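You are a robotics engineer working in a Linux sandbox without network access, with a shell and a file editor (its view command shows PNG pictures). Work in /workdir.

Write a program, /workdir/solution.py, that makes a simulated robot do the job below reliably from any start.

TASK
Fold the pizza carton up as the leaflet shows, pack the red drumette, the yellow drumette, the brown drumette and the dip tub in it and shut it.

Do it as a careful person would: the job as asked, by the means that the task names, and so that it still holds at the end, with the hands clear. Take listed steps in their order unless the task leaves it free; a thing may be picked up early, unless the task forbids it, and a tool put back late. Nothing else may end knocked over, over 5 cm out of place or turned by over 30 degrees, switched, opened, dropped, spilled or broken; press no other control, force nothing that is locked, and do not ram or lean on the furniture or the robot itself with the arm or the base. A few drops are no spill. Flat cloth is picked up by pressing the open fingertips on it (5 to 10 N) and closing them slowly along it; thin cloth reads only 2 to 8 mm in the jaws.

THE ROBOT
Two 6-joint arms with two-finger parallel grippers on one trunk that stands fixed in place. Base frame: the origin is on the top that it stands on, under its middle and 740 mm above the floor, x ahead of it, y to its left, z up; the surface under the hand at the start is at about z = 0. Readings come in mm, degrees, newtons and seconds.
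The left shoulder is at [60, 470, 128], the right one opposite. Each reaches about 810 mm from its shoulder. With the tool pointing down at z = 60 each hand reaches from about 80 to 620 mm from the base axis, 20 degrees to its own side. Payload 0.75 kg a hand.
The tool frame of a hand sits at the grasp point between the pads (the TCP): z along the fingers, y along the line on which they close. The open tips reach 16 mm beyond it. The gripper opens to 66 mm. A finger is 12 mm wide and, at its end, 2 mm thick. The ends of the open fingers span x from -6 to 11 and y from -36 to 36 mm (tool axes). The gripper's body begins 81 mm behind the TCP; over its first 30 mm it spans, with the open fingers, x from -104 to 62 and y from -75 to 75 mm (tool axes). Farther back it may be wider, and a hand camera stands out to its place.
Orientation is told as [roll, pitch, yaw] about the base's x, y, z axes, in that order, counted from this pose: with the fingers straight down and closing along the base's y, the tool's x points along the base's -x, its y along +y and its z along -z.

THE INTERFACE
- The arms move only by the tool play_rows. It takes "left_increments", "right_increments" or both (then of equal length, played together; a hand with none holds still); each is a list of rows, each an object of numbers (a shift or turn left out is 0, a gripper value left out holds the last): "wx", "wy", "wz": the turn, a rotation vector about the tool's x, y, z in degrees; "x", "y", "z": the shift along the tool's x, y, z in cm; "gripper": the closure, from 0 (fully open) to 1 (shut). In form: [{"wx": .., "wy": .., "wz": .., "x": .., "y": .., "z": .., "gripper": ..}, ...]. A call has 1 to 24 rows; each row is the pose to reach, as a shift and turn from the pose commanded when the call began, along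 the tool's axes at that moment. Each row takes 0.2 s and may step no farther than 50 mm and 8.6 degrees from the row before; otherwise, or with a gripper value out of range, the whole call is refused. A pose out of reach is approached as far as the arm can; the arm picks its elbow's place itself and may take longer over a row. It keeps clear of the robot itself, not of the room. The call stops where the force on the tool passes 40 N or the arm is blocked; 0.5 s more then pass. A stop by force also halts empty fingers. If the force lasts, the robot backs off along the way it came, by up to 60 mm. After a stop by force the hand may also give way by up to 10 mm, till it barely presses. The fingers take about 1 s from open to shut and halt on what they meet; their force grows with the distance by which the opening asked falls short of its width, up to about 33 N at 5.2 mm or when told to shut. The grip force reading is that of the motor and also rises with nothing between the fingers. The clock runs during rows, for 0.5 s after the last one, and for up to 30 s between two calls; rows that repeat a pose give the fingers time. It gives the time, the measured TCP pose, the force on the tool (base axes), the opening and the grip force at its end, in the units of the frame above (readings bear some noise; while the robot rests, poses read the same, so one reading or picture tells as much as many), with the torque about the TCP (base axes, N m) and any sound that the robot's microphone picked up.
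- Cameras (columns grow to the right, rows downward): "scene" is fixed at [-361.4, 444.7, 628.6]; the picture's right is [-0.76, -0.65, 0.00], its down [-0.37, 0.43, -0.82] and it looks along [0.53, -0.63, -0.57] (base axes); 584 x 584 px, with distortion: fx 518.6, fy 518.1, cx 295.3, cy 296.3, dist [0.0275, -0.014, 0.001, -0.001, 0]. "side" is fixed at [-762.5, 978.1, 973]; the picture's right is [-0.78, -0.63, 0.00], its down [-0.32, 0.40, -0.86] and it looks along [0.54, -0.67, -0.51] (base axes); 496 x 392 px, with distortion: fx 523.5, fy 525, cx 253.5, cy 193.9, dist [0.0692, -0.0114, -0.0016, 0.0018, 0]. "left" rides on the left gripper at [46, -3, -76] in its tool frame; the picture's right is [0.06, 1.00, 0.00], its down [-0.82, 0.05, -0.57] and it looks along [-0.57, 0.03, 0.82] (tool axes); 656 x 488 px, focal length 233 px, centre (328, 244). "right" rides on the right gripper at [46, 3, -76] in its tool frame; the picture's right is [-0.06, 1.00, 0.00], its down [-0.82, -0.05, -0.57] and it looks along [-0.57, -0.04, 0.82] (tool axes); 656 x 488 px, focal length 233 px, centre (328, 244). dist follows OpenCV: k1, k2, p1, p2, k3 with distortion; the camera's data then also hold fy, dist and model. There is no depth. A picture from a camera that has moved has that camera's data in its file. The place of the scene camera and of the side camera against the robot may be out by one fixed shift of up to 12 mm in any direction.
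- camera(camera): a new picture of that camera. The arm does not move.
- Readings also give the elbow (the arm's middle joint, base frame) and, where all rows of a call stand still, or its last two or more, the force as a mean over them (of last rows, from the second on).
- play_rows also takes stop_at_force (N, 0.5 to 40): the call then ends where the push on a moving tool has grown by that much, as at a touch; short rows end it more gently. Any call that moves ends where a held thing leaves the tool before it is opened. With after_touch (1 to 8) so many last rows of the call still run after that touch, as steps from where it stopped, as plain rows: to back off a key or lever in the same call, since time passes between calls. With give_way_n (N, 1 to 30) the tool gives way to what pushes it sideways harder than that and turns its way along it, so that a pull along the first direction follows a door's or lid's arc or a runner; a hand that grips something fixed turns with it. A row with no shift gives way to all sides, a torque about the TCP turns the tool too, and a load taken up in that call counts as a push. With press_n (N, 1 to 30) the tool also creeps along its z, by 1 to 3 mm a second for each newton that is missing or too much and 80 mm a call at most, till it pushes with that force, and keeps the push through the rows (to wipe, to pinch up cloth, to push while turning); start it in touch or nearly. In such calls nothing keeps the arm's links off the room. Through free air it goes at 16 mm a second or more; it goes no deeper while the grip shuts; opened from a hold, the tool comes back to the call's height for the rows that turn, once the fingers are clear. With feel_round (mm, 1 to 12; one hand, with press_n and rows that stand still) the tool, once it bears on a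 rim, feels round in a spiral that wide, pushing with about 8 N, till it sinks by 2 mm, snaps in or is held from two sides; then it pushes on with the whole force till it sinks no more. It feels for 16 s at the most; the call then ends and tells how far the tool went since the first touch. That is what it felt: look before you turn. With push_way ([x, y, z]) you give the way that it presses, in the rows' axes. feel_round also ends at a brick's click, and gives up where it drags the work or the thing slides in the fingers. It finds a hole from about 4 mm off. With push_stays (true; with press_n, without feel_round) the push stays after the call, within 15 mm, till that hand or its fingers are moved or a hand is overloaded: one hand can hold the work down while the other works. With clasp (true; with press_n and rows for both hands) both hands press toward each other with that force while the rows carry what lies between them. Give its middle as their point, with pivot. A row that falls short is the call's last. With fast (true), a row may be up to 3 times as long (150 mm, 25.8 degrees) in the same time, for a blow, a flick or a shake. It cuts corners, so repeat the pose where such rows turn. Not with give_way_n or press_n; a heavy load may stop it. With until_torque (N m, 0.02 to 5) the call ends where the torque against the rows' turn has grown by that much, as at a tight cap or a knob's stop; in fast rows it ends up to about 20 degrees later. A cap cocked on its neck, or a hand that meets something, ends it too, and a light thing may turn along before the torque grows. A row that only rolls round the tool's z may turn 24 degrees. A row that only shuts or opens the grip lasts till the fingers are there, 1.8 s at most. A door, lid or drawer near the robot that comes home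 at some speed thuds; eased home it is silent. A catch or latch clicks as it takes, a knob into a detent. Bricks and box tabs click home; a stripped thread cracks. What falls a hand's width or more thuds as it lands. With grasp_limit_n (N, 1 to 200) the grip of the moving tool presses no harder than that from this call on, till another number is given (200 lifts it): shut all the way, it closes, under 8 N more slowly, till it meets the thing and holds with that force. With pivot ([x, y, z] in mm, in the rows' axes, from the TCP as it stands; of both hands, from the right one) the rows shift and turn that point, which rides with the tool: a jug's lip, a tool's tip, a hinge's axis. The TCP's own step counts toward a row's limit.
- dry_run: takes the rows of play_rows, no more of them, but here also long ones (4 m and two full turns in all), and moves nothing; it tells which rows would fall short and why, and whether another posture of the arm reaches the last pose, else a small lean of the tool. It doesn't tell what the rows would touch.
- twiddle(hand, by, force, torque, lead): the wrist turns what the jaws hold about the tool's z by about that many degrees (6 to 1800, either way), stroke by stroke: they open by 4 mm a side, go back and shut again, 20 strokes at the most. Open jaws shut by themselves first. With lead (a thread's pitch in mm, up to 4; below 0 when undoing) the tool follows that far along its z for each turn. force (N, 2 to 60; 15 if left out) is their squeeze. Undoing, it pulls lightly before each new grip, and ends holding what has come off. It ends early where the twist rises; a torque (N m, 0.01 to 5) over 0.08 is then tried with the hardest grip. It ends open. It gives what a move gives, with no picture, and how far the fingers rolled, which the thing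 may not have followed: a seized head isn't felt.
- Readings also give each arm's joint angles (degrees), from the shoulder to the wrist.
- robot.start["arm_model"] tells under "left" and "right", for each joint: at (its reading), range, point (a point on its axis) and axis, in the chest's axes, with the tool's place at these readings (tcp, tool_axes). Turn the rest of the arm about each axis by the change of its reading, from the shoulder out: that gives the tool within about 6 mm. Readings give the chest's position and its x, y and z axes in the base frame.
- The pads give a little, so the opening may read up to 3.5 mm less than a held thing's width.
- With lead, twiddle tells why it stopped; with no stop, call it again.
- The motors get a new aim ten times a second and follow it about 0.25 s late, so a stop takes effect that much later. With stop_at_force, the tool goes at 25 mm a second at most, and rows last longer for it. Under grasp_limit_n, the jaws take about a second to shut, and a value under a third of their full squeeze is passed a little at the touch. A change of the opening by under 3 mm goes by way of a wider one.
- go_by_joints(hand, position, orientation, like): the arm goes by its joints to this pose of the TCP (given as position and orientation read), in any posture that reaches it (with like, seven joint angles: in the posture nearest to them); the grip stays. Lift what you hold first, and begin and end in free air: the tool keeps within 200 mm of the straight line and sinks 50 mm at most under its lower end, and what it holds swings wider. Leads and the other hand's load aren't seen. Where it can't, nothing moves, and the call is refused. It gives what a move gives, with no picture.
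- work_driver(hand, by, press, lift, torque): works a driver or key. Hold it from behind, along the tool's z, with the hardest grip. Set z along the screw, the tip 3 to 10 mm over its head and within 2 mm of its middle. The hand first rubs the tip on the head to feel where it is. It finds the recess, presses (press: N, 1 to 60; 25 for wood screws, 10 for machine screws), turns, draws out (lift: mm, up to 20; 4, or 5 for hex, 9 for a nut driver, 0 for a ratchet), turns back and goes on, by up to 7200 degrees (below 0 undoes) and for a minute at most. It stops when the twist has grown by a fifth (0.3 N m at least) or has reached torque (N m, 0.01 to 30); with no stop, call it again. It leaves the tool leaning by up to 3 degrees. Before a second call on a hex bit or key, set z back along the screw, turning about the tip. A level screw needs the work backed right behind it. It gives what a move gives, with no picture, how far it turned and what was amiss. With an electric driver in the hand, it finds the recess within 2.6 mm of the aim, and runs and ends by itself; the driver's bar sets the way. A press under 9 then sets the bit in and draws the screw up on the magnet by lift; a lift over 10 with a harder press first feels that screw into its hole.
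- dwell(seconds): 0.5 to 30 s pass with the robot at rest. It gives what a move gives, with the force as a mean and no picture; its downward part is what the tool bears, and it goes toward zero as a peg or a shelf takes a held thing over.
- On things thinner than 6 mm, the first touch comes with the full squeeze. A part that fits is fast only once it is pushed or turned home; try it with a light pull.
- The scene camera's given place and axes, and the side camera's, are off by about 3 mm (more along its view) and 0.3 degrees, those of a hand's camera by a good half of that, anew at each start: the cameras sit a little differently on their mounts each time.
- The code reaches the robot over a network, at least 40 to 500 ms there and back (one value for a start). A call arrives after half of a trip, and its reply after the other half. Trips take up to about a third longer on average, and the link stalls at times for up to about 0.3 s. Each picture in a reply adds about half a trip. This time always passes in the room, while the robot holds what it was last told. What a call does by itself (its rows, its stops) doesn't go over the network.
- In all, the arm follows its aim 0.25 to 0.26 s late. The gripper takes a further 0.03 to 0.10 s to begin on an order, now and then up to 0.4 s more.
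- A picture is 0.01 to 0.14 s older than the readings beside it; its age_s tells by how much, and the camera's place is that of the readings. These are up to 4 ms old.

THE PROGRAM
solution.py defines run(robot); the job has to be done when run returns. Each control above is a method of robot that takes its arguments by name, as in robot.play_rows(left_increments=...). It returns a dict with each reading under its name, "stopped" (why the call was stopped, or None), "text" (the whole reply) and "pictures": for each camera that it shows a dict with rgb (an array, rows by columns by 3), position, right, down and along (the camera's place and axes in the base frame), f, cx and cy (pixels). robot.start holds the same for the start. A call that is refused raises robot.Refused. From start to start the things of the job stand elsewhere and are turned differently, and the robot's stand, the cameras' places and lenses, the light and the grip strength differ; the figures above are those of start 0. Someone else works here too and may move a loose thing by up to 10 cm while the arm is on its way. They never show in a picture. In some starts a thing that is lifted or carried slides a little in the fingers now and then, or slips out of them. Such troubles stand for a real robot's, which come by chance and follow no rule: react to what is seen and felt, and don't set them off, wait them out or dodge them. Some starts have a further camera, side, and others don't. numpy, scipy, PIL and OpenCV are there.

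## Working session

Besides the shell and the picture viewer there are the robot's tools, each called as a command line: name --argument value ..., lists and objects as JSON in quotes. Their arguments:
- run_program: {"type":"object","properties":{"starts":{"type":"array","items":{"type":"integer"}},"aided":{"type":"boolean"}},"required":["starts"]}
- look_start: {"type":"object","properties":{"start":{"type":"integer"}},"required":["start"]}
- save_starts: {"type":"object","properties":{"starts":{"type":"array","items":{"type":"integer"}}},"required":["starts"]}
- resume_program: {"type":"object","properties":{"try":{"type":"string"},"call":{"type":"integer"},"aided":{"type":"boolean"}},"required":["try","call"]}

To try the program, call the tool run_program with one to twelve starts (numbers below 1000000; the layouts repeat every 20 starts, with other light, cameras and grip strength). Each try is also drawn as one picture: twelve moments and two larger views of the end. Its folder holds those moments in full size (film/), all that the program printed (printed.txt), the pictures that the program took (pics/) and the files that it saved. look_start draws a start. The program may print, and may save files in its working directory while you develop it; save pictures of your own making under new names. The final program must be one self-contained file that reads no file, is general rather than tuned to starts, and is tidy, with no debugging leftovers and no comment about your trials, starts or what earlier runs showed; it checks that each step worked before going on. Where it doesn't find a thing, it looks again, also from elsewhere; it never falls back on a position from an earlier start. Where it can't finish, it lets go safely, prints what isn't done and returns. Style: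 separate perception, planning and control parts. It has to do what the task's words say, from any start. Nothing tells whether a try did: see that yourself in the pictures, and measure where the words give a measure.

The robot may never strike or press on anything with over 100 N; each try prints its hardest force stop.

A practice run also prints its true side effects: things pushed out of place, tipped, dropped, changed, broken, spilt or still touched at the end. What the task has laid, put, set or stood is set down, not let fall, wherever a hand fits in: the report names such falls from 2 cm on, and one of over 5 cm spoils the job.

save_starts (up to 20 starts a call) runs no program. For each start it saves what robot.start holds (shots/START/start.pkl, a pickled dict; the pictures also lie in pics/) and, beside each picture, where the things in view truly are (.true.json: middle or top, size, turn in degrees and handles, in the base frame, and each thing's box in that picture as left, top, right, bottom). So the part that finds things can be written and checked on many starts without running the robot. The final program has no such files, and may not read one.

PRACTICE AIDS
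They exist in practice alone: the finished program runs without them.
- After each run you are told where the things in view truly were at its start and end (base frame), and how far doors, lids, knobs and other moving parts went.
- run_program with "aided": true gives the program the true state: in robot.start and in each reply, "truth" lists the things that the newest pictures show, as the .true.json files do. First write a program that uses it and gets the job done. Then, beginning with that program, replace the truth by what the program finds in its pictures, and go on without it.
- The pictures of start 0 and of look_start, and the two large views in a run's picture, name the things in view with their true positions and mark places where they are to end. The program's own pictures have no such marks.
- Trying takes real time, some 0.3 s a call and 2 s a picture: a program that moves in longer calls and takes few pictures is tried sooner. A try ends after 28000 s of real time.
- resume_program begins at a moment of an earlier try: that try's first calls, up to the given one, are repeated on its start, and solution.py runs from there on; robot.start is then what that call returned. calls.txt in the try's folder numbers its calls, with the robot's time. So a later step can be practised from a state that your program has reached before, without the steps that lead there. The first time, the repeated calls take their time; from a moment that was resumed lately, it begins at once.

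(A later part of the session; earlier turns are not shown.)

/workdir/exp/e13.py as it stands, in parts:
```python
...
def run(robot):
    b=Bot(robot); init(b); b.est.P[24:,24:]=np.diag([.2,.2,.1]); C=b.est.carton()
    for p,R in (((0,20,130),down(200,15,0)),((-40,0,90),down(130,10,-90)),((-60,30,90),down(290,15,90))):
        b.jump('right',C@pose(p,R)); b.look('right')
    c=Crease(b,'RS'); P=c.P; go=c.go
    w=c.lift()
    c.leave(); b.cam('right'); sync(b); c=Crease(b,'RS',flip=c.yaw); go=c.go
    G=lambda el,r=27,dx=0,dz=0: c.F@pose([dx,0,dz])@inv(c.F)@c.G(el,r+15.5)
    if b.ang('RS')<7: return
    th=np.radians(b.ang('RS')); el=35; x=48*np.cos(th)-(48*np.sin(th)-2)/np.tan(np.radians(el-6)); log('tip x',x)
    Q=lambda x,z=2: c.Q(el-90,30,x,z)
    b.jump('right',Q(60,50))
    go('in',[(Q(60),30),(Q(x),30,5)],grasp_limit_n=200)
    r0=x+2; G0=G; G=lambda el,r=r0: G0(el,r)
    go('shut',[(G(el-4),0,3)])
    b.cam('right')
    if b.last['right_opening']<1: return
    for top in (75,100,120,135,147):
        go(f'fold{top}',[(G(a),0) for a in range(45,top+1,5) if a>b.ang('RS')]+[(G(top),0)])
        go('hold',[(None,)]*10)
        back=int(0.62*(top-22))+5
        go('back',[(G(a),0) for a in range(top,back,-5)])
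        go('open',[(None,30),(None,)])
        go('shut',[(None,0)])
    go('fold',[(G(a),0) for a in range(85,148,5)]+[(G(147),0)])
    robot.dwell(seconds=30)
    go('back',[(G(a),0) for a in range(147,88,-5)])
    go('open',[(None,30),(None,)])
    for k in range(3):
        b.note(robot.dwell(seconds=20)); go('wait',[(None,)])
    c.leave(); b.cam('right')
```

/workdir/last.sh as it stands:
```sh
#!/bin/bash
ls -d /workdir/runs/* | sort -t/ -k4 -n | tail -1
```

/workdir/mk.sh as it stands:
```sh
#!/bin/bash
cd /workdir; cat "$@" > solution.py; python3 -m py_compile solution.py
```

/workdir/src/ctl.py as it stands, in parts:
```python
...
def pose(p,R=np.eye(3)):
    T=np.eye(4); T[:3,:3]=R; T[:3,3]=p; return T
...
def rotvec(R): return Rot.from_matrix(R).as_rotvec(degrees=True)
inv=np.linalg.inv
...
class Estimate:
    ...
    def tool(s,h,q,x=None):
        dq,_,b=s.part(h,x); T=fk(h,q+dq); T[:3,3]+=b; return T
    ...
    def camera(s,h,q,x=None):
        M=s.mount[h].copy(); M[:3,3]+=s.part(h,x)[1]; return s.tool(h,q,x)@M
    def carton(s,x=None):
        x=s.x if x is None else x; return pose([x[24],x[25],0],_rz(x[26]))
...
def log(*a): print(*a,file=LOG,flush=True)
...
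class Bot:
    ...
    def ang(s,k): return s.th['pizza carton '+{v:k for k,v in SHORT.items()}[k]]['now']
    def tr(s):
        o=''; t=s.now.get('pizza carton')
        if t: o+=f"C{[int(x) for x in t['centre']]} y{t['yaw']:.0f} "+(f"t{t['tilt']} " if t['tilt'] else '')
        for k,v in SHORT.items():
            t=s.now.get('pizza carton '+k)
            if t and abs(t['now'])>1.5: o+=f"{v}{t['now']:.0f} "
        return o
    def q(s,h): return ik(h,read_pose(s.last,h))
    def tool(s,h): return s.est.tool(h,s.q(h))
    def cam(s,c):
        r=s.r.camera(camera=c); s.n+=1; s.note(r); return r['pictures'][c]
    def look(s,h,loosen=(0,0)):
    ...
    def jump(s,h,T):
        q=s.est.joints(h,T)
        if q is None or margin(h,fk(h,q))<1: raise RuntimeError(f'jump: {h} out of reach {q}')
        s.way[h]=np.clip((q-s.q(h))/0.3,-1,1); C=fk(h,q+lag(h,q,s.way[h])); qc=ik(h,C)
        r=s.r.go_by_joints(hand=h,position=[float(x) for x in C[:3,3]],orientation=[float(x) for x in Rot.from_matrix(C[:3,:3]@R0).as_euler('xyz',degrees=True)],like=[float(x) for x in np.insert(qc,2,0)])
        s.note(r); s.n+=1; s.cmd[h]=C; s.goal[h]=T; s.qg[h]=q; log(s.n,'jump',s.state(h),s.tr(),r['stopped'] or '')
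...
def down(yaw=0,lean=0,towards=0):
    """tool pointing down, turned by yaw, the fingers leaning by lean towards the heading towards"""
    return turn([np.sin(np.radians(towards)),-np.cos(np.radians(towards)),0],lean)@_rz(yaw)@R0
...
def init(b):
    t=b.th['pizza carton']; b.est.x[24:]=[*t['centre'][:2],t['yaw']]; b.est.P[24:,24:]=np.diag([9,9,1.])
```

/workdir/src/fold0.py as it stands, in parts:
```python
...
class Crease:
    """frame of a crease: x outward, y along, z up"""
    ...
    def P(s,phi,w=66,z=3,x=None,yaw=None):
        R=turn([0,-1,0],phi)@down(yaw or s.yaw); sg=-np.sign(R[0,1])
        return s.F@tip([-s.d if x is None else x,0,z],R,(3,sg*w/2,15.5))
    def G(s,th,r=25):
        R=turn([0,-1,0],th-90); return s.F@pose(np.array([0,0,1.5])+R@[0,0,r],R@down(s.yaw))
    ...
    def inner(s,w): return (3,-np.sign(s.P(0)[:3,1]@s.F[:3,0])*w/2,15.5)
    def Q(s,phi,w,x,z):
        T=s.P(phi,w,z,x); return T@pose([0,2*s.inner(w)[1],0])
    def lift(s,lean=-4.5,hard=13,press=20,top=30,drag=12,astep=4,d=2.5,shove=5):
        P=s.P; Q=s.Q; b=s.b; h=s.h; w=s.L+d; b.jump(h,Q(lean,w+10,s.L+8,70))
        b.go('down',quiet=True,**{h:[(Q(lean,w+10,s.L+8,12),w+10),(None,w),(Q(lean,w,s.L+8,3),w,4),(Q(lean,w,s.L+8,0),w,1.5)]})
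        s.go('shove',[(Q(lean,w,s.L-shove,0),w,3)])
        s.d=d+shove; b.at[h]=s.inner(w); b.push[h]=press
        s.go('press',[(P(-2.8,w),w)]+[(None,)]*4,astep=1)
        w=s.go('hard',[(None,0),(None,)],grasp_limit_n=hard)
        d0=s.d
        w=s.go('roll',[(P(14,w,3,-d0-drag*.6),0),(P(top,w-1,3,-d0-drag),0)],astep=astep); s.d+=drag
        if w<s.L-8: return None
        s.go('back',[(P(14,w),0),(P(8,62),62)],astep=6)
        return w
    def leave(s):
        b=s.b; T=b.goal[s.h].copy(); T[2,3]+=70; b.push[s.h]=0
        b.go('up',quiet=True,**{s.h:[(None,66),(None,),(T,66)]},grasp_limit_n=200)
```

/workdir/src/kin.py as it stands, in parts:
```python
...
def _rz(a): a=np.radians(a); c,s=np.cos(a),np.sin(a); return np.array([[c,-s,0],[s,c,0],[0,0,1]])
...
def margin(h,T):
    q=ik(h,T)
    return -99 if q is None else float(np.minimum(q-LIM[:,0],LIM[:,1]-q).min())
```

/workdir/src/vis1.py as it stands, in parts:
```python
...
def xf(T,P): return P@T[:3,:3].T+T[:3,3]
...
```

run_program --starts '[17]' --aided true

```text
start 17: the program ran to its end; ended at 206 s after 56 calls; force stops 0; side effects: none; picture: runs/031_start17/film.png
truly, at the start (base frame, mm): pizza carton middle [142.0, -191.0, 2.0], turned -159.0 degrees; red drumette middle [309.0, 193.0, 18.0], turned -4.0 degrees; pizza carton inside top [143.0, -193.0, 3.0], turned -159.0 degrees; yellow drumette middle [309.0, 130.0, 19.0], turned 178.0 degrees; brown drumette middle [310.0, 70.0, 18.0], turned 4.0 degrees; dip tub middle [354.0, -98.0, 17.0], turned -83.0 degrees; leaflet middle [525.0, -262.0, 133.0], turned -99.0 degrees; oblong dish middle [310.0, 131.0, 6.0], turned 0.0 degrees; pizza carton left back ear middle [289.0, -254.0, 2.0], turned to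 0.0 degrees (shut 90.0, open 0.0); pizza carton left side middle [251.0, -150.0, 2.0], turned to 0.0 degrees (shut 90.0, open 0.0); pizza carton left lid wing middle [319.0, -359.0, 2.0], turned to 0.0 degrees (shut 90.0, open 0.0); pizza carton left front ear middle [211.0, -45.0, 2.0], turned to -0.0 degrees (shut 90.0, open 0.0); pizza carton back wall middle [181.0, -295.0, 2.0], turned to -0.0 degrees (shut 90.0, open 0.0); pizza carton lid middle [219.0, -394.0, 2.0], turned to 0.0 degrees (shut 90.0, open 0.0); pizza carton inner wall middle [84.0, -37.0, 2.0], turned to 0.0 degrees (shut 90.0, open 0.0); pizza carton wall top middle [94.0, -62.0, 2.0], turned to -0.0 degrees (shut 90.0, open 0.0)
truly, at the end (base frame, mm): pizza carton middle [176.0, -187.0, 2.0], turned -162.0 degrees; red drumette middle [309.0, 193.0, 18.0], turned -4.0 degrees; pizza carton inside top [176.0, -188.0, 3.0], turned -162.0 degrees; yellow drumette middle [309.0, 130.0, 19.0], turned 178.0 degrees; brown drumette middle [310.0, 70.0, 18.0], turned 4.0 degrees; dip tub middle [354.0, -98.0, 17.0], turned -83.0 degrees; pizza carton right side middle [67.0, -223.0, 8.0], turned to 14.4 degrees (shut 90.0, open 0.0); pizza carton right front ear middle [31.0, -116.0, 7.0], turned to -0.1 degrees (shut 90.0, open 0.0); pizza carton right back ear middle [102.0, -328.0, 7.0], turned to 0.0 degrees (shut 90.0, open 0.0); pizza carton front wall middle [141.0, -82.0, 2.0], turned to 0.1 degrees (shut 90.0, open 0.0); pizza carton back wall middle [211.0, -292.0, 2.0], turned to -0.0 degrees (shut 90.0, open 0.0); oblong dish middle [310.0, 131.0, 6.0], turned 0.0 degrees; pizza carton wall top middle [132.0, -56.0, 2.0], turned to -0.0 degrees (shut 90.0, open 0.0); pizza carton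 inner wall middle [124.0, -30.0, 2.0], turned to -0.0 degrees (shut 90.0, open 0.0); pizza carton left side middle [285.0, -150.0, 2.0], turned to 1.4 degrees (shut 90.0, open 0.0); pizza carton right lid wing middle [145.0, -428.0, 2.0], turned to 0.0 degrees (shut 90.0, open 0.0)
truly, parts that move: pizza carton left back ear turns from 90 (shut) to 0 (open) degrees: 0 at the start, 0 to 0 on the way, 0 at the end; pizza carton left side turns from 90 (shut) to 0 (open) degrees: 0 at the start, 0 to 1.4 on the way, 1.4 at the end; pizza carton left lid wing turns from 90 (shut) to 0 (open) degrees: 0 at the start, 0 to 0 on the way, 0 at the end; pizza carton left front ear turns from 90 (shut) to 0 (open) degrees: -0 at the start, -0 to 0.4 on the way, 0.4 at the end; pizza carton back wall turns from 90 (shut) to 0 (open) degrees: -0 at the start, -0.2 to 0.1 on the way, -0 at the end; pizza carton lid turns from 90 (shut) to 0 (open) degrees: 0 at the start, 0 to 0 on the way, 0 at the end; pizza carton inner wall turns from 90 (shut) to 0 (open) degrees: 0 at the start, 0 to 0 on the way, -0 at the end; pizza carton wall top turns from 90 (shut) to 0 (open) degrees: -0 at the start, -0 to -0 on the way, -0 at the end
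```

```bash
cd /workdir && tail -n +8 $(./last.sh)/log.txt
```

```text
7 jump  R[118.2 -3.6 88.3] e[-0.3 -0.6 0.5] r[0.2 0.3 0.0] F[-0.6 -3.6 0.2] o66.1 g0.0 C[142, -191, 2] y-159  
shove roll -4.3 p[18.7 -2.1 16.6] C[147, -190, 2] y-160  o50.8 g0.4 Fz0.6 M-0.04
press roll -2.9 p[18.8 -1.8 16.0] C[147, -190, 2] y-160  o50.8 g0.1 Fz15.2 M0.44
hard roll -2.9 p[18.5 -1.7 16.0] C[147, -190, 2] y-160  o49.5 g11.4 Fz14.4 M0.40
roll roll 30.9 p[-3.0 0.7 23.3] C[149, -191, 2] y-159 RS10  o26.3 g0.0 Fz1.8 M-0.15
RS margin (38.92370847266088, 270)
tip x 36.49468369812167
15 jump  R[155.4 -3.2 71.0] e[-0.2 -0.2 -0.1] r[0.2 -0.4 -0.0] F[0.7 -0.9 1.6] o65.9 g0.1 C[162, -184, 2] y-161 RS10  
in roll -54.8 p[41.4 -3.2 23.8] C[168, -183, 2] y-161 RS10  o30.0 g0.0 Fz-2.8 M0.11
shut roll -58.9 p[45.5 0.8 28.8] C[170, -187, 3] y-161 t1 RS24  o2.1 g33.1 Fz1.2 M-0.01
fold75 roll -15.1 p[13.7 -0.9 54.9] C[189, -179, 10] y-161 t4 RS31  o4.7 g33.2 Fz-1.4 M0.20
hold roll -15.1 p[13.3 -1.8 55.6] C[189, -178, 10] y-161 t4 RS31  o4.7 g33.3 Fz-2.0 M0.19
back roll -49.6 p[41.5 1.9 35.5] C[176, -187, 5] y-162 t2 RS23  o2.5 g33.2 Fz0.0 M-0.04
open roll -49.8 p[42.1 1.5 35.2] C[176, -187, 2] y-162 RS14  o30.5 g0.0 Fz0.5 M-0.10
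shut roll -49.9 p[42.2 1.1 35.2] C[176, -187, 2] y-162 RS14  o0.0 g23.1 Fz0.8 M-0.12
fold100 roll 9.9 p[-8.7 -0.6 54.3] C[176, -187, 2] y-162 RS14  o0.0 g23.1 Fz-0.6 M0.10
hold roll 9.9 p[-9.0 -1.2 54.5] C[176, -187, 2] y-162 RS14  o0.0 g23.1 Fz-0.4 M0.09
back roll -34.9 p[30.5 -0.4 46.5] C[176, -187, 2] y-162 RS14  o0.0 g23.2 Fz1.0 M-0.08
open roll -35.1 p[30.5 -0.1 46.3] C[176, -187, 2] y-162 RS14  o29.7 g0.1 Fz1.4 M-0.09
shut roll -35.2 p[30.6 0.6 45.7] C[176, -187, 2] y-162 RS14  o0.3 g25.8 Fz1.2 M-0.02
fold120 roll 29.9 p[-26.3 0.7 47.4] C[176, -187, 2] y-162 RS14  o0.3 g25.6 Fz0.6 M0.11
hold roll 29.9 p[-26.9 -0.0 47.7] C[176, -187, 2] y-162 RS14  o0.3 g26.2 Fz0.0 M0.11
back roll -19.8 p[18.3 1.5 52.3] C[176, -187, 2] y-162 RS14  o0.3 g26.2 Fz1.1 M-0.05
open roll -20.1 p[18.8 2.1 51.3] C[176, -187, 2] y-162 RS14  o30.0 g0.0 Fz1.3 M-0.04
shut roll -20.1 p[18.8 2.5 51.0] C[176, -187, 2] y-162 RS14  o0.2 g25.9 Fz2.5 M0.07
fold135 roll 44.9 p[-37.1 0.3 39.2] C[176, -187, 2] y-162 RS14  o0.2 g25.5 Fz-0.3 M0.16
hold roll 44.9 p[-38.0 0.0 39.5] C[176, -187, 2] y-162 RS14  o0.2 g25.6 Fz0.9 M0.13
back roll -9.6 p[10.6 -0.7 54.3] C[176, -187, 2] y-162 RS14  o0.2 g25.5 Fz0.8 M-0.01
open roll -9.8 p[11.0 -0.3 54.1] C[176, -187, 2] y-162 RS14  o30.0 g0.2 Fz0.6 M-0.05
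shut roll -9.9 p[11.1 -0.2 54.1] C[176, -187, 2] y-162 RS14  o0.0 g26.0 Fz-1.0 M-0.02
fold147 roll 56.8 p[-45.2 1.0 30.3] C[176, -187, 2] y-162 RS14  o0.0 g26.0 Fz1.5 M0.18
hold roll 56.9 p[-45.7 0.7 30.4] C[176, -187, 2] y-162 RS14  o0.0 g26.1 Fz1.0 M0.16
back roll -2.8 p[2.7 -1.5 55.5] C[176, -187, 2] y-162 RS14  o0.0 g25.3 Fz-0.1 M-0.05
open roll -3.0 p[3.4 -0.9 54.8] C[176, -187, 2] y-162 RS14  o29.8 g0.0 Fz-0.7 M0.02
shut roll -3.0 p[3.4 -0.8 54.8] C[176, -187, 2] y-162 RS14  o0.1 g25.8 Fz-0.7 M0.01
fold roll 57.0 p[-44.3 0.3 30.9] C[176, -187, 2] y-162 RS14  o0.1 g26.1 Fz1.7 M0.16
back roll 2.3 p[-2.9 -1.2 56.6] C[176, -187, 2] y-162 RS14  o0.1 g25.8 Fz-0.4 M-0.06
open roll 2.0 p[-2.4 -1.1 56.7] C[176, -187, 2] y-162 RS14  o29.9 g0.0 Fz-0.6 M-0.05
wait roll 2.0 p[-1.7 -0.6 57.1] C[176, -187, 2] y-162 RS14  o29.9 g0.2 Fz-0.9 M-0.03
wait roll 1.7 p[-2.4 -0.6 58.2] C[176, -187, 2] y-162 RS14  o29.9 g0.1 Fz-1.0 M0.03
wait roll 1.7 p[-2.3 -1.1 58.4] C[176, -187, 2] y-162 RS14  o29.9 g0.0 Fz0.0 M-0.05
```

```bash
cd /workdir && cat > exp/e15.py <<'E'
def sync(b):
    t=b.th['pizza carton']; b.est.x[24:]=[*t['centre'][:2],t['yaw']]
def trial(b,name,lean=-4.5,hard=13,press=20,drag=12,d=2.5,shove=5,along=0,h='right',steps=(5,10,15,20,25,30,35,40)):
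    s=Crease(b,name,h,along=along); P=s.P; Q=s.Q; w=s.L+d; out=[]
    def go(ways,**k):
        r=b.go('',quiet=True,**{h:ways},**k); T=inv(s.F)@b.tool(h); i=xf(T,np.array(s.inner(r[h+'_opening'])))
        out.append(f"r{np.degrees(np.arcsin(T[0,2])):.0f} a{b.ang(name):.0f} o{r[h+'_opening']} g{r[h+'_gripper_force']:.0f} F{r[h+'_wrist_force'][2]:.0f} z{i[2]:.1f}")
        return r[h+'_opening']
    b.jump(h,Q(lean,w+10,s.L+8,70))
    b.go('down',quiet=True,**{h:[(Q(lean,w+10,s.L+8,12),w+10),(None,w),(Q(lean,w,s.L+8,3),w,4),(Q(lean,w,s.L+8,0),w,1.5)]})
    go([(Q(lean,w,s.L-shove,0),w,3)])
    d0=s.d=d+shove; b.at[h]=s.inner(w); b.push[h]=press
    go([(P(-2.8,w),w)]+[(None,)]*4,astep=1)
    w=go([(None,0),(None,)],grasp_limit_n=hard)
    for a in steps:
        w=go([(P(a,w,3,-d0-drag*(a+3)/40),0)],astep=4)
        if w<s.L-10: break
    log(name,lean,hard,press,drag,d,'|',' | '.join(out))
    s.d+=drag
    if w>s.L-10: go([(P(20,w),0),(P(12,62),62)],astep=6)
    s.leave(); b.cam(h); sync(b); log(b.tr())
def run(robot):
    b=Bot(robot); init(b); b.est.P[24:,24:]=np.diag([.2,.2,.1]); C=b.est.carton()
    for p,R in (((0,20,130),down(200,15,0)),((-40,0,90),down(130,10,-90)),((-60,30,90),down(290,15,90))):
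        b.jump('right',C@pose(p,R)); b.look('right')
    trial(b,'RS',press=24); trial(b,'LS',press=24,hard=16); trial(b,'IW',press=24,hard=16)
E
./mk.sh src/kin.py src/vis0.py src/vis1.py src/ctl.py src/fold0.py exp/e15.py
```

```text
(no output)
```

run_program --starts '[17]' --aided true

```text
start 17: the program ran to its end; ended at 71 s after 42 calls; force stops 0; side effects: none; picture: runs/032_start17/film.png
truly, at the start (base frame, mm): pizza carton middle [142.0, -191.0, 2.0], turned -159.0 degrees; red drumette middle [309.0, 193.0, 18.0], turned -4.0 degrees; pizza carton inside top [143.0, -193.0, 3.0], turned -159.0 degrees; yellow drumette middle [309.0, 130.0, 19.0], turned 178.0 degrees; brown drumette middle [310.0, 70.0, 18.0], turned 4.0 degrees; dip tub middle [354.0, -98.0, 17.0], turned -83.0 degrees; leaflet middle [525.0, -262.0, 133.0], turned -99.0 degrees; oblong dish middle [310.0, 131.0, 6.0], turned 0.0 degrees; pizza carton left back ear middle [289.0, -254.0, 2.0], turned to 0.0 degrees (shut 90.0, open 0.0); pizza carton left side middle [251.0, -150.0, 2.0], turned to 0.0 degrees (shut 90.0, open 0.0); pizza carton left lid wing middle [319.0, -359.0, 2.0], turned to 0.0 degrees (shut 90.0, open 0.0); pizza carton left front ear middle [211.0, -45.0, 2.0], turned to -0.0 degrees (shut 90.0, open 0.0); pizza carton back wall middle [181.0, -295.0, 2.0], turned to -0.0 degrees (shut 90.0, open 0.0); pizza carton lid middle [219.0, -394.0, 2.0], turned to 0.0 degrees (shut 90.0, open 0.0); pizza carton inner wall middle [84.0, -37.0, 2.0], turned to 0.0 degrees (shut 90.0, open 0.0); pizza carton wall top middle [94.0, -62.0, 2.0], turned to -0.0 degrees (shut 90.0, open 0.0)
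truly, at the end (base frame, mm): pizza carton middle [143.0, -193.0, 2.0], turned -159.0 degrees; red drumette middle [309.0, 193.0, 18.0], turned -4.0 degrees; pizza carton inside top [144.0, -194.0, 3.0], turned -159.0 degrees; yellow drumette middle [309.0, 130.0, 19.0], turned 178.0 degrees; brown drumette middle [310.0, 70.0, 18.0], turned 4.0 degrees; dip tub middle [354.0, -98.0, 17.0], turned -83.0 degrees; pizza carton front wall middle [103.0, -89.0, 2.0], turned to 0.2 degrees (shut 90.0, open 0.0); pizza carton wall top middle [93.0, -64.0, 2.0], turned to -0.0 degrees (shut 90.0, open 0.0); pizza carton inner wall middle [83.0, -39.0, 2.0], turned to -0.0 degrees (shut 90.0, open 0.0); pizza carton left front ear middle [210.0, -46.0, 5.0], turned to 0.0 degrees (shut 90.0, open 0.0); pizza carton right front ear middle [-5.0, -129.0, 5.0], turned to -0.0 degrees (shut 90.0, open 0.0); pizza carton left side middle [251.0, -151.0, 5.0], turned to 9.4 degrees (shut 90.0, open 0.0); pizza carton right side middle [36.0, -234.0, 5.0], turned to 8.9 degrees (shut 90.0, open 0.0); oblong dish middle [310.0, 131.0, 6.0], turned 0.0 degrees; pizza carton back wall middle [183.0, -296.0, 2.0], turned to 0.0 degrees (shut 90.0, open 0.0); pizza carton left back ear middle [290.0, -254.0, 5.0], turned to 0.0 degrees (shut 90.0, open 0.0)
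truly, parts that move: pizza carton left back ear turns from 90 (shut) to 0 (open) degrees: 0 at the start, 0 to 0 on the way, 0 at the end; pizza carton left side turns from 90 (shut) to 0 (open) degrees: 0 at the start, 0 to 31.9 on the way, 9.4 at the end; pizza carton left lid wing turns from 90 (shut) to 0 (open) degrees: 0 at the start, 0 to 0 on the way, 0 at the end; pizza carton left front ear turns from 90 (shut) to 0 (open) degrees: -0 at the start, -0 to -0 on the way, 0 at the end; pizza carton back wall turns from 90 (shut) to 0 (open) degrees: -0 at the start, -0 to 0.1 on the way, 0 at the end; pizza carton lid turns from 90 (shut) to 0 (open) degrees: 0 at the start, 0 to 0 on the way, 0 at the end; pizza carton inner wall turns from 90 (shut) to 0 (open) degrees: 0 at the start, 0 to 0 on the way, -0 at the end; pizza carton wall top turns from 90 (shut) to 0 (open) degrees: -0 at the start, -0 to -0 on the way, -0 at the end
```

```bash
cd /workdir && tail -n +7 $(./last.sh)/log.txt | grep -v jump
```

```text
RS margin (37.06108524727824, 270)
18  R[91.8 -0.6 24.0] e[9.6 2.4 -4.6] r[0.7 3.1 0.1] F[-3.5 -3.4 -1.2] o26.2 g0.1 C[149, -189, 2] y-159 RS10  {'stopped': 'stopped in row 2 (right hand): the held thing left the tool; the commanded pose is now the measured '}
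RS -4.5 13 24 12 2.5 | r-4 a-0 o50.8 g0 F-1 z3.7 | r-3 a0 o50.8 g0 F25 z1.7 | r-3 a0 o49.7 g13 F18 z1.8 | r5 a8 o49.5 g12 F16 z2.0 | r10 a14 o49.2 g12 F19 z2.0 | r15 a19 o49.1 g10 F18 z2.1 | r21 a24 o45.5 g12 F16 z2.3 | r26 a29 o45.3 g11 F24 z2.4 | r31 a34 o45.2 g10 F22 z2.4 | r32 a10 o26.2 g0 F-1 z4.0
C[160, -183, 2] y-159 RS9 
LS margin (43.31310241026955, 90)
32  R[-79.8 4.1 22.3] e[2.4 7.1 -6.3] r[0.8 -5.8 -0.1] F[2.2 1.4 -0.8] o20.4 g0.1 C[146, -191, 2] y-159 LS9 RS9  {'stopped': 'stopped in row 1 (right hand): the held thing left the tool; the commanded pose is now the measured '}
LS -4.5 16 24 12 2.5 | r-5 a-0 o50.1 g0 F-0 z4.9 | r-3 a0 o50.0 g0 F13 z2.0 | r-2 a1 o45.4 g15 F14 z1.9 | r5 a8 o45.0 g15 F13 z2.2 | r10 a13 o45.3 g15 F15 z2.3 | r15 a18 o45.3 g14 F13 z2.7 | r20 a23 o45.3 g15 F16 z2.5 | r25 a27 o45.2 g14 F13 z2.7 | r30 a32 o45.2 g14 F15 z3.1 | r29 a9 o20.4 g0 F-1 z3.9
C[143, -193, 2] y-159 LS9 RS9 
IW margin (46.0046948973636, 270)
36 down R[-2.4 -167.6 37.2] e[0.6 4.3 19.9] r[0.1 -0.3 -0.0] F[-0.8 -0.6 2.0] o57.3 g0.1 C[143, -193, 2] y-159 LS9 RS9  {'right hand out of reach, approached as far as the arm can': "row 3 (row 3: the arm would meet the robot's body; short by 8.0 mm and 0.0 degrees)"}
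IW -4.5 16 24 12 2.5 | r-5 a-0 o57.3 g0 F-1 z23.0 | r-5 a-0 o57.3 g0 F-0 z10.6 | r-5 a-0 o0.2 g10 F-0 z7.8 | r2 a-0 o0.2 g10 F-1 z5.2
C[143, -193, 2] y-159 LS9 RS9 
```

```bash
cd /workdir
python3 - <<'E'
s=open('src/fold0.py').read()
a=s.index('    def lift'); b=s.index('    def leave')
s=s[:a]+'''    def lift(s,lean=-4.5,hard=13,press=24,drag=8,d=2.5,shove=5,strokes=((24,10),(45,14),(45,6))):
        P=s.P; Q=s.Q; b=s.b; h=s.h; w=s.L+d; b.jump(h,Q(lean,w+10,s.L+8,70))
        b.go('down',quiet=True,**{h:[(Q(lean,w+10,s.L+8,12),w+10),(None,w),(Q(lean,w,s.L+8,3),w,4),(Q(lean,w,s.L+8,0),w,1.5),(Q(lean,w,s.L-shove,0),w,3)]})
        s.d=d+shove; b.at[h]=s.inner(w); b.push[h]=press
        s.go('press',[(P(-2.8,w),w)]+[(None,)]*4,astep=1)
        for top,back in strokes:
            w0=w; w=s.go('hard',[(P(-2.8,w-3),0),(None,)],grasp_limit_n=hard); s.d+=drag
            w=s.go('roll',[(P(top,w),0)],astep=4)
            s.go('back',[(P(back,w),0),(P(back-6,w+7),w+7),(P(-2.8,w+7),w+7)],astep=6); w+=7
        return w
'''+s[b:]
open('src/fold0.py','w').write(s)
s=open('exp/e13.py').read()
a=s.index("    if b.ang('RS')<7"); b=s.index("    for top in")
s=s[:a]+'''    el=b.ang('RS')+20; G0=G; G=lambda el,r=18: G0(el,r)
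    b.jump('right',G(el,70,0,20))
    go('in',[(G(el,70),34),(G(el),34,8)])
    go('shut',[(None,0)])
    if b.last['right_gripper_force']<29: return
'''+s[b:].replace("(75,100,120,135,147)","(100,120,135,145)").replace("148,5)]+[(G(147)","146,5)]+[(G(145)")
open('exp/e13.py','w').write(s)
E
./mk.sh src/kin.py src/vis0.py src/vis1.py src/ctl.py src/fold0.py exp/e13.py
```

```text
(no output)
```

run_program --starts '[17]' --aided true

```text
start 17: the program crashed; ended at 39 s after 20 calls; force stops 0; side effects: none; picture: runs/033_start17/film.png
truly, at the start (base frame, mm): pizza carton middle [142.0, -191.0, 2.0], turned -159.0 degrees; red drumette middle [309.0, 193.0, 18.0], turned -4.0 degrees; pizza carton inside top [143.0, -193.0, 3.0], turned -159.0 degrees; yellow drumette middle [309.0, 130.0, 19.0], turned 178.0 degrees; brown drumette middle [310.0, 70.0, 18.0], turned 4.0 degrees; dip tub middle [354.0, -98.0, 17.0], turned -83.0 degrees; leaflet middle [525.0, -262.0, 133.0], turned -99.0 degrees; oblong dish middle [310.0, 131.0, 6.0], turned 0.0 degrees; pizza carton left back ear middle [289.0, -254.0, 2.0], turned to 0.0 degrees (shut 90.0, open 0.0); pizza carton left side middle [251.0, -150.0, 2.0], turned to 0.0 degrees (shut 90.0, open 0.0); pizza carton left lid wing middle [319.0, -359.0, 2.0], turned to 0.0 degrees (shut 90.0, open 0.0); pizza carton left front ear middle [211.0, -45.0, 2.0], turned to -0.0 degrees (shut 90.0, open 0.0); pizza carton back wall middle [181.0, -295.0, 2.0], turned to -0.0 degrees (shut 90.0, open 0.0); pizza carton lid middle [219.0, -394.0, 2.0], turned to 0.0 degrees (shut 90.0, open 0.0); pizza carton inner wall middle [84.0, -37.0, 2.0], turned to 0.0 degrees (shut 90.0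, open 0.0); pizza carton wall top middle [94.0, -62.0, 2.0], turned to -0.0 degrees (shut 90.0, open 0.0)
truly, at the end (base frame, mm): pizza carton middle [173.0, -182.0, 2.0], turned -160.0 degrees; red drumette middle [309.0, 193.0, 18.0], turned -4.0 degrees; pizza carton inside top [174.0, -184.0, 3.0], turned -160.0 degrees; yellow drumette middle [309.0, 130.0, 19.0], turned 178.0 degrees; brown drumette middle [310.0, 70.0, 18.0], turned 4.0 degrees; dip tub middle [354.0, -98.0, 17.0], turned -83.0 degrees; pizza carton right side middle [70.0, -219.0, 17.0], turned to 41.0 degrees (shut 90.0, open 0.0); pizza carton right front ear middle [32.0, -113.0, 17.0], turned to 0.0 degrees (shut 90.0, open 0.0); pizza carton front wall middle [136.0, -78.0, 2.0], turned to 0.0 degrees (shut 90.0, open 0.0); pizza carton back wall middle [211.0, -286.0, 2.0], turned to 0.0 degrees (shut 90.0, open 0.0); pizza carton wall top middle [126.0, -52.0, 2.0], turned to -0.0 degrees (shut 90.0, open 0.0); oblong dish middle [310.0, 131.0, 6.0], turned 0.0 degrees; pizza carton inner wall middle [117.0, -27.0, 2.0], turned to -0.0 degrees (shut 90.0, open 0.0); pizza carton right lid wing middle [148.0, -424.0, 2.0], turned to 0.0 degrees (shut 90.0, open 0.0); pizza carton left side middle [282.0, -143.0, 2.0], turned to 0.1 degrees (shut 90.0, open 0.0); pizza carton left front ear middle [244.0, -37.0, 2.0], turned to 0.2 degrees (shut 90.0, open 0.0)
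truly, parts that move: pizza carton left back ear turns from 90 (shut) to 0 (open) degrees: 0 at the start, 0 to 0 on the way, 0 at the end; pizza carton left side turns from 90 (shut) to 0 (open) degrees: 0 at the start, 0 to 0.1 on the way, 0.1 at the end; pizza carton left lid wing turns from 90 (shut) to 0 (open) degrees: 0 at the start, 0 to 0 on the way, 0 at the end; pizza carton left front ear turns from 90 (shut) to 0 (open) degrees: -0 at the start, -0 to 0.2 on the way, 0.2 at the end; pizza carton back wall turns from 90 (shut) to 0 (open) degrees: -0 at the start, -0 to 0.1 on the way, 0 at the end; pizza carton lid turns from 90 (shut) to 0 (open) degrees: 0 at the start, 0 to 0 on the way, 0 at the end; pizza carton inner wall turns from 90 (shut) to 0 (open) degrees: 0 at the start, 0 to 0 on the way, -0 at the end; pizza carton wall top turns from 90 (shut) to 0 (open) degrees: -0 at the start, -0 to -0 on the way, -0 at the end
Traceback (most recent call last):
  File "solution.py", line 369, in run
    b.jump('right',G(el,70,0,20))
                   ~^^^^^^^^^^^^
TypeError: run.<locals>.<lambda>() takes from 1 to 2 positional arguments but 4 were given
```

```bash
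cd /workdir && tail -n +7 $(./last.sh)/log.txt | grep -v jump
```

```text
RS margin (37.06198336750808, 270)
press roll -2.6 p[19.9 -2.5 16.0] C[146, -190, 2] y-160  o50.8 g0.1 Fz23.5 M0.73
hard roll -2.6 p[19.4 -2.5 16.2] C[146, -190, 2] y-160  o50.0 g12.8 Fz17.3 M0.51
roll roll 25.1 p[8.6 -2.4 26.3] C[146, -190, 2] y-160 RS29  o48.4 g11.7 Fz22.3 M0.54
back roll -2.2 p[17.3 -0.8 16.3] C[152, -190, 2] y-160 RS10  o54.1 g0.1 Fz16.5 M0.34
hard roll -2.8 p[14.0 -0.5 16.2] C[152, -190, 2] y-160 RS10  o47.6 g12.8 Fz17.0 M0.41
roll roll 46.2 p[-10.6 -0.2 29.5] C[156, -188, 2] y-160 RS60  o43.9 g12.6 Fz19.8 M0.23
back roll -2.0 p[7.0 -0.8 16.5] C[160, -187, 2] y-160 RS27  o49.8 g0.1 Fz18.0 M0.35
hard roll -2.8 p[2.5 -0.3 16.2] C[160, -186, 2] y-160 RS27  o39.9 g12.6 Fz20.3 M0.34
roll roll 46.7 p[-19.5 0.4 27.1] C[161, -186, 2] y-160 RS80  o36.5 g11.2 Fz23.6 M0.10
back roll -1.9 p[-3.7 -0.3 16.5] C[165, -185, 2] y-160 RS41  o42.2 g0.0 Fz22.1 M0.32
RS margin (38.92748710054536, 270)
```

```bash
cd /workdir && sed -i 's/G0=G; G=lambda el,r=18: G0(el,r)/G0=G; G=lambda el,r=18,dx=0,dz=0: G0(el,r,dx,dz)/' exp/e13.py && ./mk.sh src/kin.py src/vis0.py src/vis1.py src/ctl.py src/fold0.py exp/e13.py
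```

```text
(no output)
```

run_program --starts '[17]' --aided true

```text
start 17: the program ran to its end; ended at 201 s after 55 calls; force stops 0; side effects: none; picture: runs/034_start17/film.png
truly, at the start (base frame, mm): pizza carton middle [142.0, -191.0, 2.0], turned -159.0 degrees; red drumette middle [309.0, 193.0, 18.0], turned -4.0 degrees; pizza carton inside top [143.0, -193.0, 3.0], turned -159.0 degrees; yellow drumette middle [309.0, 130.0, 19.0], turned 178.0 degrees; brown drumette middle [310.0, 70.0, 18.0], turned 4.0 degrees; dip tub middle [354.0, -98.0, 17.0], turned -83.0 degrees; leaflet middle [525.0, -262.0, 133.0], turned -99.0 degrees; oblong dish middle [310.0, 131.0, 6.0], turned 0.0 degrees; pizza carton left back ear middle [289.0, -254.0, 2.0], turned to 0.0 degrees (shut 90.0, open 0.0); pizza carton left side middle [251.0, -150.0, 2.0], turned to 0.0 degrees (shut 90.0, open 0.0); pizza carton left lid wing middle [319.0, -359.0, 2.0], turned to 0.0 degrees (shut 90.0, open 0.0); pizza carton left front ear middle [211.0, -45.0, 2.0], turned to -0.0 degrees (shut 90.0, open 0.0); pizza carton back wall middle [181.0, -295.0, 2.0], turned to -0.0 degrees (shut 90.0, open 0.0); pizza carton lid middle [219.0, -394.0, 2.0], turned to 0.0 degrees (shut 90.0, open 0.0); pizza carton inner wall middle [84.0, -37.0, 2.0], turned to 0.0 degrees (shut 90.0, open 0.0); pizza carton wall top middle [94.0, -62.0, 2.0], turned to -0.0 degrees (shut 90.0, open 0.0)
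truly, at the end (base frame, mm): pizza carton middle [174.0, -173.0, 2.0], turned -161.0 degrees; red drumette middle [309.0, 193.0, 18.0], turned -4.0 degrees; pizza carton inside top [174.0, -175.0, 3.0], turned -161.0 degrees; yellow drumette middle [309.0, 130.0, 19.0], turned 178.0 degrees; brown drumette middle [310.0, 70.0, 18.0], turned 4.0 degrees; dip tub middle [354.0, -98.0, 17.0], turned -83.0 degrees; pizza carton right side middle [85.0, -203.0, 26.0], turned to 85.3 degrees (shut 90.0, open 0.0); pizza carton right back ear middle [118.0, -308.0, 25.0], turned to -6.6 degrees (shut 90.0, open 0.0); pizza carton right front ear middle [46.0, -98.0, 25.0], turned to -6.5 degrees (shut 90.0, open 0.0); pizza carton back wall middle [209.0, -278.0, 2.0], turned to 0.0 degrees (shut 90.0, open 0.0); pizza carton front wall middle [138.0, -68.0, 2.0], turned to 0.2 degrees (shut 90.0, open 0.0); pizza carton wall top middle [129.0, -42.0, 2.0], turned to -0.0 degrees (shut 90.0, open 0.0); oblong dish middle [310.0, 131.0, 6.0], turned 0.0 degrees; pizza carton inner wall middle [120.0, -17.0, 2.0], turned to -0.0 degrees (shut 90.0, open 0.0); pizza carton left side middle [283.0, -135.0, 2.0], turned to 0.5 degrees (shut 90.0, open 0.0); pizza carton right lid wing middle [145.0, -415.0, 2.0], turned to 0.0 degrees (shut 90.0, open 0.0)
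truly, parts that move: pizza carton left back ear turns from 90 (shut) to 0 (open) degrees: 0 at the start, 0 to 0.2 on the way, 0.2 at the end; pizza carton left side turns from 90 (shut) to 0 (open) degrees: 0 at the start, 0 to 0.5 on the way, 0.5 at the end; pizza carton left lid wing turns from 90 (shut) to 0 (open) degrees: 0 at the start, 0 to 0 on the way, 0 at the end; pizza carton left front ear turns from 90 (shut) to 0 (open) degrees: -0 at the start, -0 to 0.3 on the way, 0.3 at the end; pizza carton back wall turns from 90 (shut) to 0 (open) degrees: -0 at the start, -0.2 to 0.1 on the way, 0 at the end; pizza carton lid turns from 90 (shut) to 0 (open) degrees: 0 at the start, 0 to 0 on the way, 0 at the end; pizza carton inner wall turns from 90 (shut) to 0 (open) degrees: 0 at the start, 0 to 0 on the way, -0 at the end; pizza carton wall top turns from 90 (shut) to 0 (open) degrees: -0 at the start, -0 to -0 on the way, -0 at the end
```

```bash
cd /workdir && tail -n +16 $(./last.sh)/log.txt | grep -v jump
```

```text
hard roll -3.0 p[0.6 -0.2 16.6] C[162, -187, 2] y-161 RS28  o40.0 g13.0 Fz19.4 M0.50
roll roll 46.5 p[-20.7 0.8 27.0] C[162, -187, 2] y-160 RS81  o35.9 g11.1 Fz22.1 M0.12
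back roll -1.8 p[-3.5 -0.3 16.7] C[165, -185, 2] y-160 RS42  o41.9 g0.0 Fz23.4 M0.29
RS margin (39.32199694408686, 270)
in roll -28.1 p[14.3 -0.4 31.3] C[189, -178, 2] y-161 RS32  o34.2 g0.2 Fz2.5 M0.07
shut roll -28.5 p[12.9 0.2 31.4] C[196, -177, 2] y-162 RS40  o7.2 g33.3 Fz16.9 M0.44
fold100 roll 8.2 p[-14.8 -2.7 44.6] C[189, -175, 2] y-161 RS89  o3.2 g32.7 Fz19.5 M0.55
hold roll 8.3 p[-15.0 -3.0 44.6] C[189, -175, 2] y-162 RS90  o3.0 g33.3 Fz20.6 M0.44
back roll -35.7 p[16.9 -4.3 35.3] C[187, -175, 2] y-162 RS51  o2.2 g33.5 Fz11.4 M0.26
open roll -35.4 p[18.8 0.0 31.1] C[187, -176, 2] y-162 RS49  o30.3 g0.1 Fz1.5 M0.07
shut roll -36.0 p[17.1 0.7 31.4] C[187, -176, 2] y-162 RS48  o3.0 g32.8 Fz11.5 M0.34
fold120 roll 29.1 p[-21.6 -2.9 36.7] C[176, -173, 2] y-161 RS118  o1.9 g33.1 Fz13.4 M0.22
hold roll 29.4 p[-21.4 -3.0 36.5] C[175, -174, 2] y-161 RS119  o1.8 g33.4 Fz12.9 M0.24
back roll -20.1 p[12.7 -3.9 39.4] C[177, -174, 2] y-162 RS70  o1.8 g32.8 Fz22.4 M0.05
open roll -20.2 p[13.1 0.1 32.7] C[177, -174, 2] y-162 RS66  o29.8 g0.2 Fz0.8 M0.01
shut roll -20.4 p[11.2 1.7 32.2] C[176, -174, 2] y-161 RS68  o1.8 g32.9 Fz12.4 M0.19
fold135 roll 44.8 p[-24.4 1.2 25.3] C[174, -173, 2] y-161 RS134  o1.8 g33.3 Fz1.4 M0.26
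hold roll 44.9 p[-24.9 0.9 25.5] C[175, -172, 2] y-161 RS134  o1.8 g33.4 Fz1.0 M0.23
back roll -9.7 p[6.4 -0.9 35.6] C[174, -173, 2] y-162 RS80  o1.7 g33.0 Fz-0.3 M-0.05
open roll -10.0 p[6.3 -1.0 35.7] C[174, -172, 2] y-161 RS77  o29.7 g0.0 Fz-0.8 M-0.01
shut roll -10.1 p[6.1 -1.0 35.8] C[175, -172, 2] y-162 RS80  o1.7 g33.3 Fz1.2 M0.03
fold145 roll 55.1 p[-26.4 -0.7 22.1] C[172, -171, 2] y-160 RS139 RFE-4 RBE-4  o2.7 g33.4 Fz5.0 M0.43
hold roll 55.2 p[-27.4 -0.8 21.8] C[172, -171, 2] y-160 RS141 RFE-10 RBE-11  o2.1 g33.3 Fz3.2 M0.27
back roll -4.8 p[2.0 -1.8 36.6] C[174, -171, 2] y-161 RS86  o1.6 g32.8 Fz2.2 M-0.07
open roll -5.0 p[2.3 -1.5 36.3] C[174, -171, 2] y-161 RS82  o29.6 g0.0 Fz-0.2 M-0.05
shut roll -5.0 p[2.3 -1.5 36.2] C[174, -171, 2] y-161 RS84  o1.7 g32.7 Fz1.5 M0.01
fold roll 55.0 p[-26.5 0.0 22.0] C[172, -172, 2] y-161 RS140 RFE-5 RBE-5  o2.5 g32.8 Fz6.0 M0.36
back roll 2.5 p[-1.1 0.4 36.4] C[174, -173, 2] y-161 RS92 RFE-6 RBE-7  o1.8 g33.1 Fz-0.4 M-0.07
open roll 1.9 p[-0.6 -0.2 36.1] C[174, -173, 2] y-161 RS85 RFE-6 RBE-7  o30.0 g0.1 Fz-1.0 M0.01
wait roll 1.9 p[-0.2 1.1 36.6] C[174, -173, 2] y-161 RS85 RFE-6 RBE-7  o30.0 g0.2 Fz-0.9 M0.03
wait roll 1.7 p[-0.3 0.8 37.4] C[174, -173, 2] y-161 RS85 RFE-6 RBE-7  o30.0 g0.1 Fz-0.9 M0.00
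wait roll 1.7 p[-0.7 0.6 37.9] C[174, -173, 2] y-161 RS85 RFE-6 RBE-7  o30.0 g0.1 Fz-0.2 M0.02
```

```bash
cd /workdir
cat > exp/e16.py <<'E'
import pickle
def aim(b,h,pos,target,up=(0,0,1)):
    z=np.subtract(target,pos); z=z/np.linalg.norm(z); best=None
    for roll in range(0,360,30):
        x=np.cross(z,up if abs(z[2])<.99 else (1,0,0)); x/=np.linalg.norm(x); R=np.c_[x,np.cross(z,x),z]@_rz(roll)
        T=pose(pos,R)@inv(b.est.mount[h]); m=margin(h,T)
        if best is None or m>best[0]: best=(m,T)
    return best[1]
def run(robot):
    b=Bot(robot); init(b); b.est.P[24:,24:]=np.diag([.2,.2,.1]); C=b.est.carton(); D={}
    for p,R in (((0,20,130),down(200,15,0)),((-40,0,90),down(130,10,-90))):
        b.jump('right',C@pose(p,R)); b.look('right')
    b.jump('right',pose((250,-330,200),down(20)))
    b.jump('left',pose((200,-90,130),down(-70,20,-90))); b.look('left')
    b.jump('left',pose((210,-60,100),down(-20,20,-90))); b.look('left')
    def shot(h):
        pic=b.cam(h); D[b.n]=(h,b.est.camera(h,b.q(h)),b.tool('left'),b.tool('right'),pic,b.q('left'),b.q('right'))
    b.jump('left',aim(b,'left',(250,130,150),(250,-200,110)))
    for yaw,w in ((90,66),(90,0),(0,0)):
        b.jump('right',pose((250,-150,40),down(yaw))); b.go('',quiet=True,right=[(None,w)]); shot('left')
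    b.jump('right',pose((330,-300,120),down(20)))
    b.jump('left',aim(b,'left',(260,60,150),(0,0,60))); shot('left')
    b.jump('left',aim(b,'left',(170,-50,280),(60,-470,0))); shot('left')
    b.jump('left',pose((300,200,200),down(0)))
    b.jump('right',aim(b,'right',(20,-230,260),(0,-380,0))); shot('right')
    out=[]
    for z in (20,80,150):
      for yaw in (0,90,180,270):
        for dist in range(200,40,-10):
            T=pose((0,-dist,z),down(yaw+ (0)))
            if margin('right',T)<1: dist=None; break
            Dl=inv(b.cmd['right'])@T; row=dict(zip(('wx','wy','wz','x','y','z'),map(float,np.r_[rotvec(Dl[:3,:3]),Dl[:3,3]/10])))
            if dist==200:
                b.jump('right',pose((0,-220,160),down(yaw))); Dl=inv(b.cmd['right'])@T; row=dict(zip(('wx','wy','wz','x','y','z'),map(float,np.r_[rotvec(Dl[:3,:3]),Dl[:3,3]/10])))
            r=robot.dry_run(right_increments=[row])
            if 'body' in r['text']: break
        log('keepout',z,yaw,dist,r['text'][:200] if yaw==0 else '')
    pickle.dump(D,open('geo.pkl','wb'))
E
./mk.sh src/kin.py src/vis0.py src/vis1.py src/ctl.py src/fold0.py exp/e16.py
```

```text
(no output)
```

run_program --starts '[17]' --aided true

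```text
start 17: the program ran to its end; ended at 100 s after 196 calls; force stops 0; side effects: none; picture: runs/035_start17/film.png
truly, at the start (base frame, mm): pizza carton middle [142.0, -191.0, 2.0], turned -159.0 degrees; red drumette middle [309.0, 193.0, 18.0], turned -4.0 degrees; pizza carton inside top [143.0, -193.0, 3.0], turned -159.0 degrees; yellow drumette middle [309.0, 130.0, 19.0], turned 178.0 degrees; brown drumette middle [310.0, 70.0, 18.0], turned 4.0 degrees; dip tub middle [354.0, -98.0, 17.0], turned -83.0 degrees; leaflet middle [525.0, -262.0, 133.0], turned -99.0 degrees; oblong dish middle [310.0, 131.0, 6.0], turned 0.0 degrees; pizza carton left back ear middle [289.0, -254.0, 2.0], turned to 0.0 degrees (shut 90.0, open 0.0); pizza carton left side middle [251.0, -150.0, 2.0], turned to 0.0 degrees (shut 90.0, open 0.0); pizza carton left lid wing middle [319.0, -359.0, 2.0], turned to 0.0 degrees (shut 90.0, open 0.0); pizza carton left front ear middle [211.0, -45.0, 2.0], turned to -0.0 degrees (shut 90.0, open 0.0); pizza carton back wall middle [181.0, -295.0, 2.0], turned to -0.0 degrees (shut 90.0, open 0.0); pizza carton lid middle [219.0, -394.0, 2.0], turned to 0.0 degrees (shut 90.0, open 0.0); pizza carton inner wall middle [84.0, -37.0, 2.0], turned to 0.0 degrees (shut 90.0, open 0.0); pizza carton wall top middle [94.0, -62.0, 2.0], turned to -0.0 degrees (shut 90.0, open 0.0)
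truly, at the end (base frame, mm): pizza carton middle [142.0, -191.0, 2.0], turned -159.0 degrees; red drumette middle [309.0, 193.0, 18.0], turned -4.0 degrees; pizza carton inside top [143.0, -193.0, 3.0], turned -159.0 degrees; yellow drumette middle [309.0, 130.0, 19.0], turned 178.0 degrees; brown drumette middle [310.0, 70.0, 18.0], turned 4.0 degrees; dip tub middle [354.0, -98.0, 17.0], turned -83.0 degrees; pizza carton right side middle [34.0, -232.0, 2.0], turned to 0.0 degrees (shut 90.0, open 0.0); pizza carton right front ear middle [-5.0, -127.0, 2.0], turned to -0.0 degrees (shut 90.0, open 0.0); pizza carton right back ear middle [73.0, -335.0, 2.0], turned to 0.0 degrees (shut 90.0, open 0.0); oblong dish middle [310.0, 131.0, 6.0], turned 0.0 degrees; pizza carton front wall middle [103.0, -88.0, 2.0], turned to -0.0 degrees (shut 90.0, open 0.0); pizza carton wall top middle [94.0, -62.0, 2.0], turned to -0.0 degrees (shut 90.0, open 0.0); pizza carton back wall middle [181.0, -295.0, 2.0], turned to -0.0 degrees (shut 90.0, open 0.0); pizza carton inner wall middle [84.0, -37.0, 2.0], turned to 0.0 degrees (shut 90.0, open 0.0); pizza carton right lid wing middle [121.0, -434.0, 2.0], turned to 0.0 degrees (shut 90.0, open 0.0); pizza carton left side middle [251.0, -150.0, 2.0], turned to 0.0 degrees (shut 90.0, open 0.0)
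truly, parts that move: pizza carton left back ear turns from 90 (shut) to 0 (open) degrees: 0 at the start, 0 to 0 on the way, 0 at the end; pizza carton left side turns from 90 (shut) to 0 (open) degrees: 0 at the start, 0 to 0 on the way, 0 at the end; pizza carton left lid wing turns from 90 (shut) to 0 (open) degrees: 0 at the start, 0 to 0 on the way, 0 at the end; pizza carton left front ear turns from 90 (shut) to 0 (open) degrees: -0 at the start, -0 to -0 on the way, -0 at the end; pizza carton back wall turns from 90 (shut) to 0 (open) degrees: -0 at the start, -0 to -0 on the way, -0 at the end; pizza carton lid turns from 90 (shut) to 0 (open) degrees: 0 at the start, 0 to 0 on the way, 0 at the end; pizza carton inner wall turns from 90 (shut) to 0 (open) degrees: 0 at the start, 0 to 0 on the way, 0 at the end; pizza carton wall top turns from 90 (shut) to 0 (open) degrees: -0 at the start, -0 to -0 on the way, -0 at the end
```

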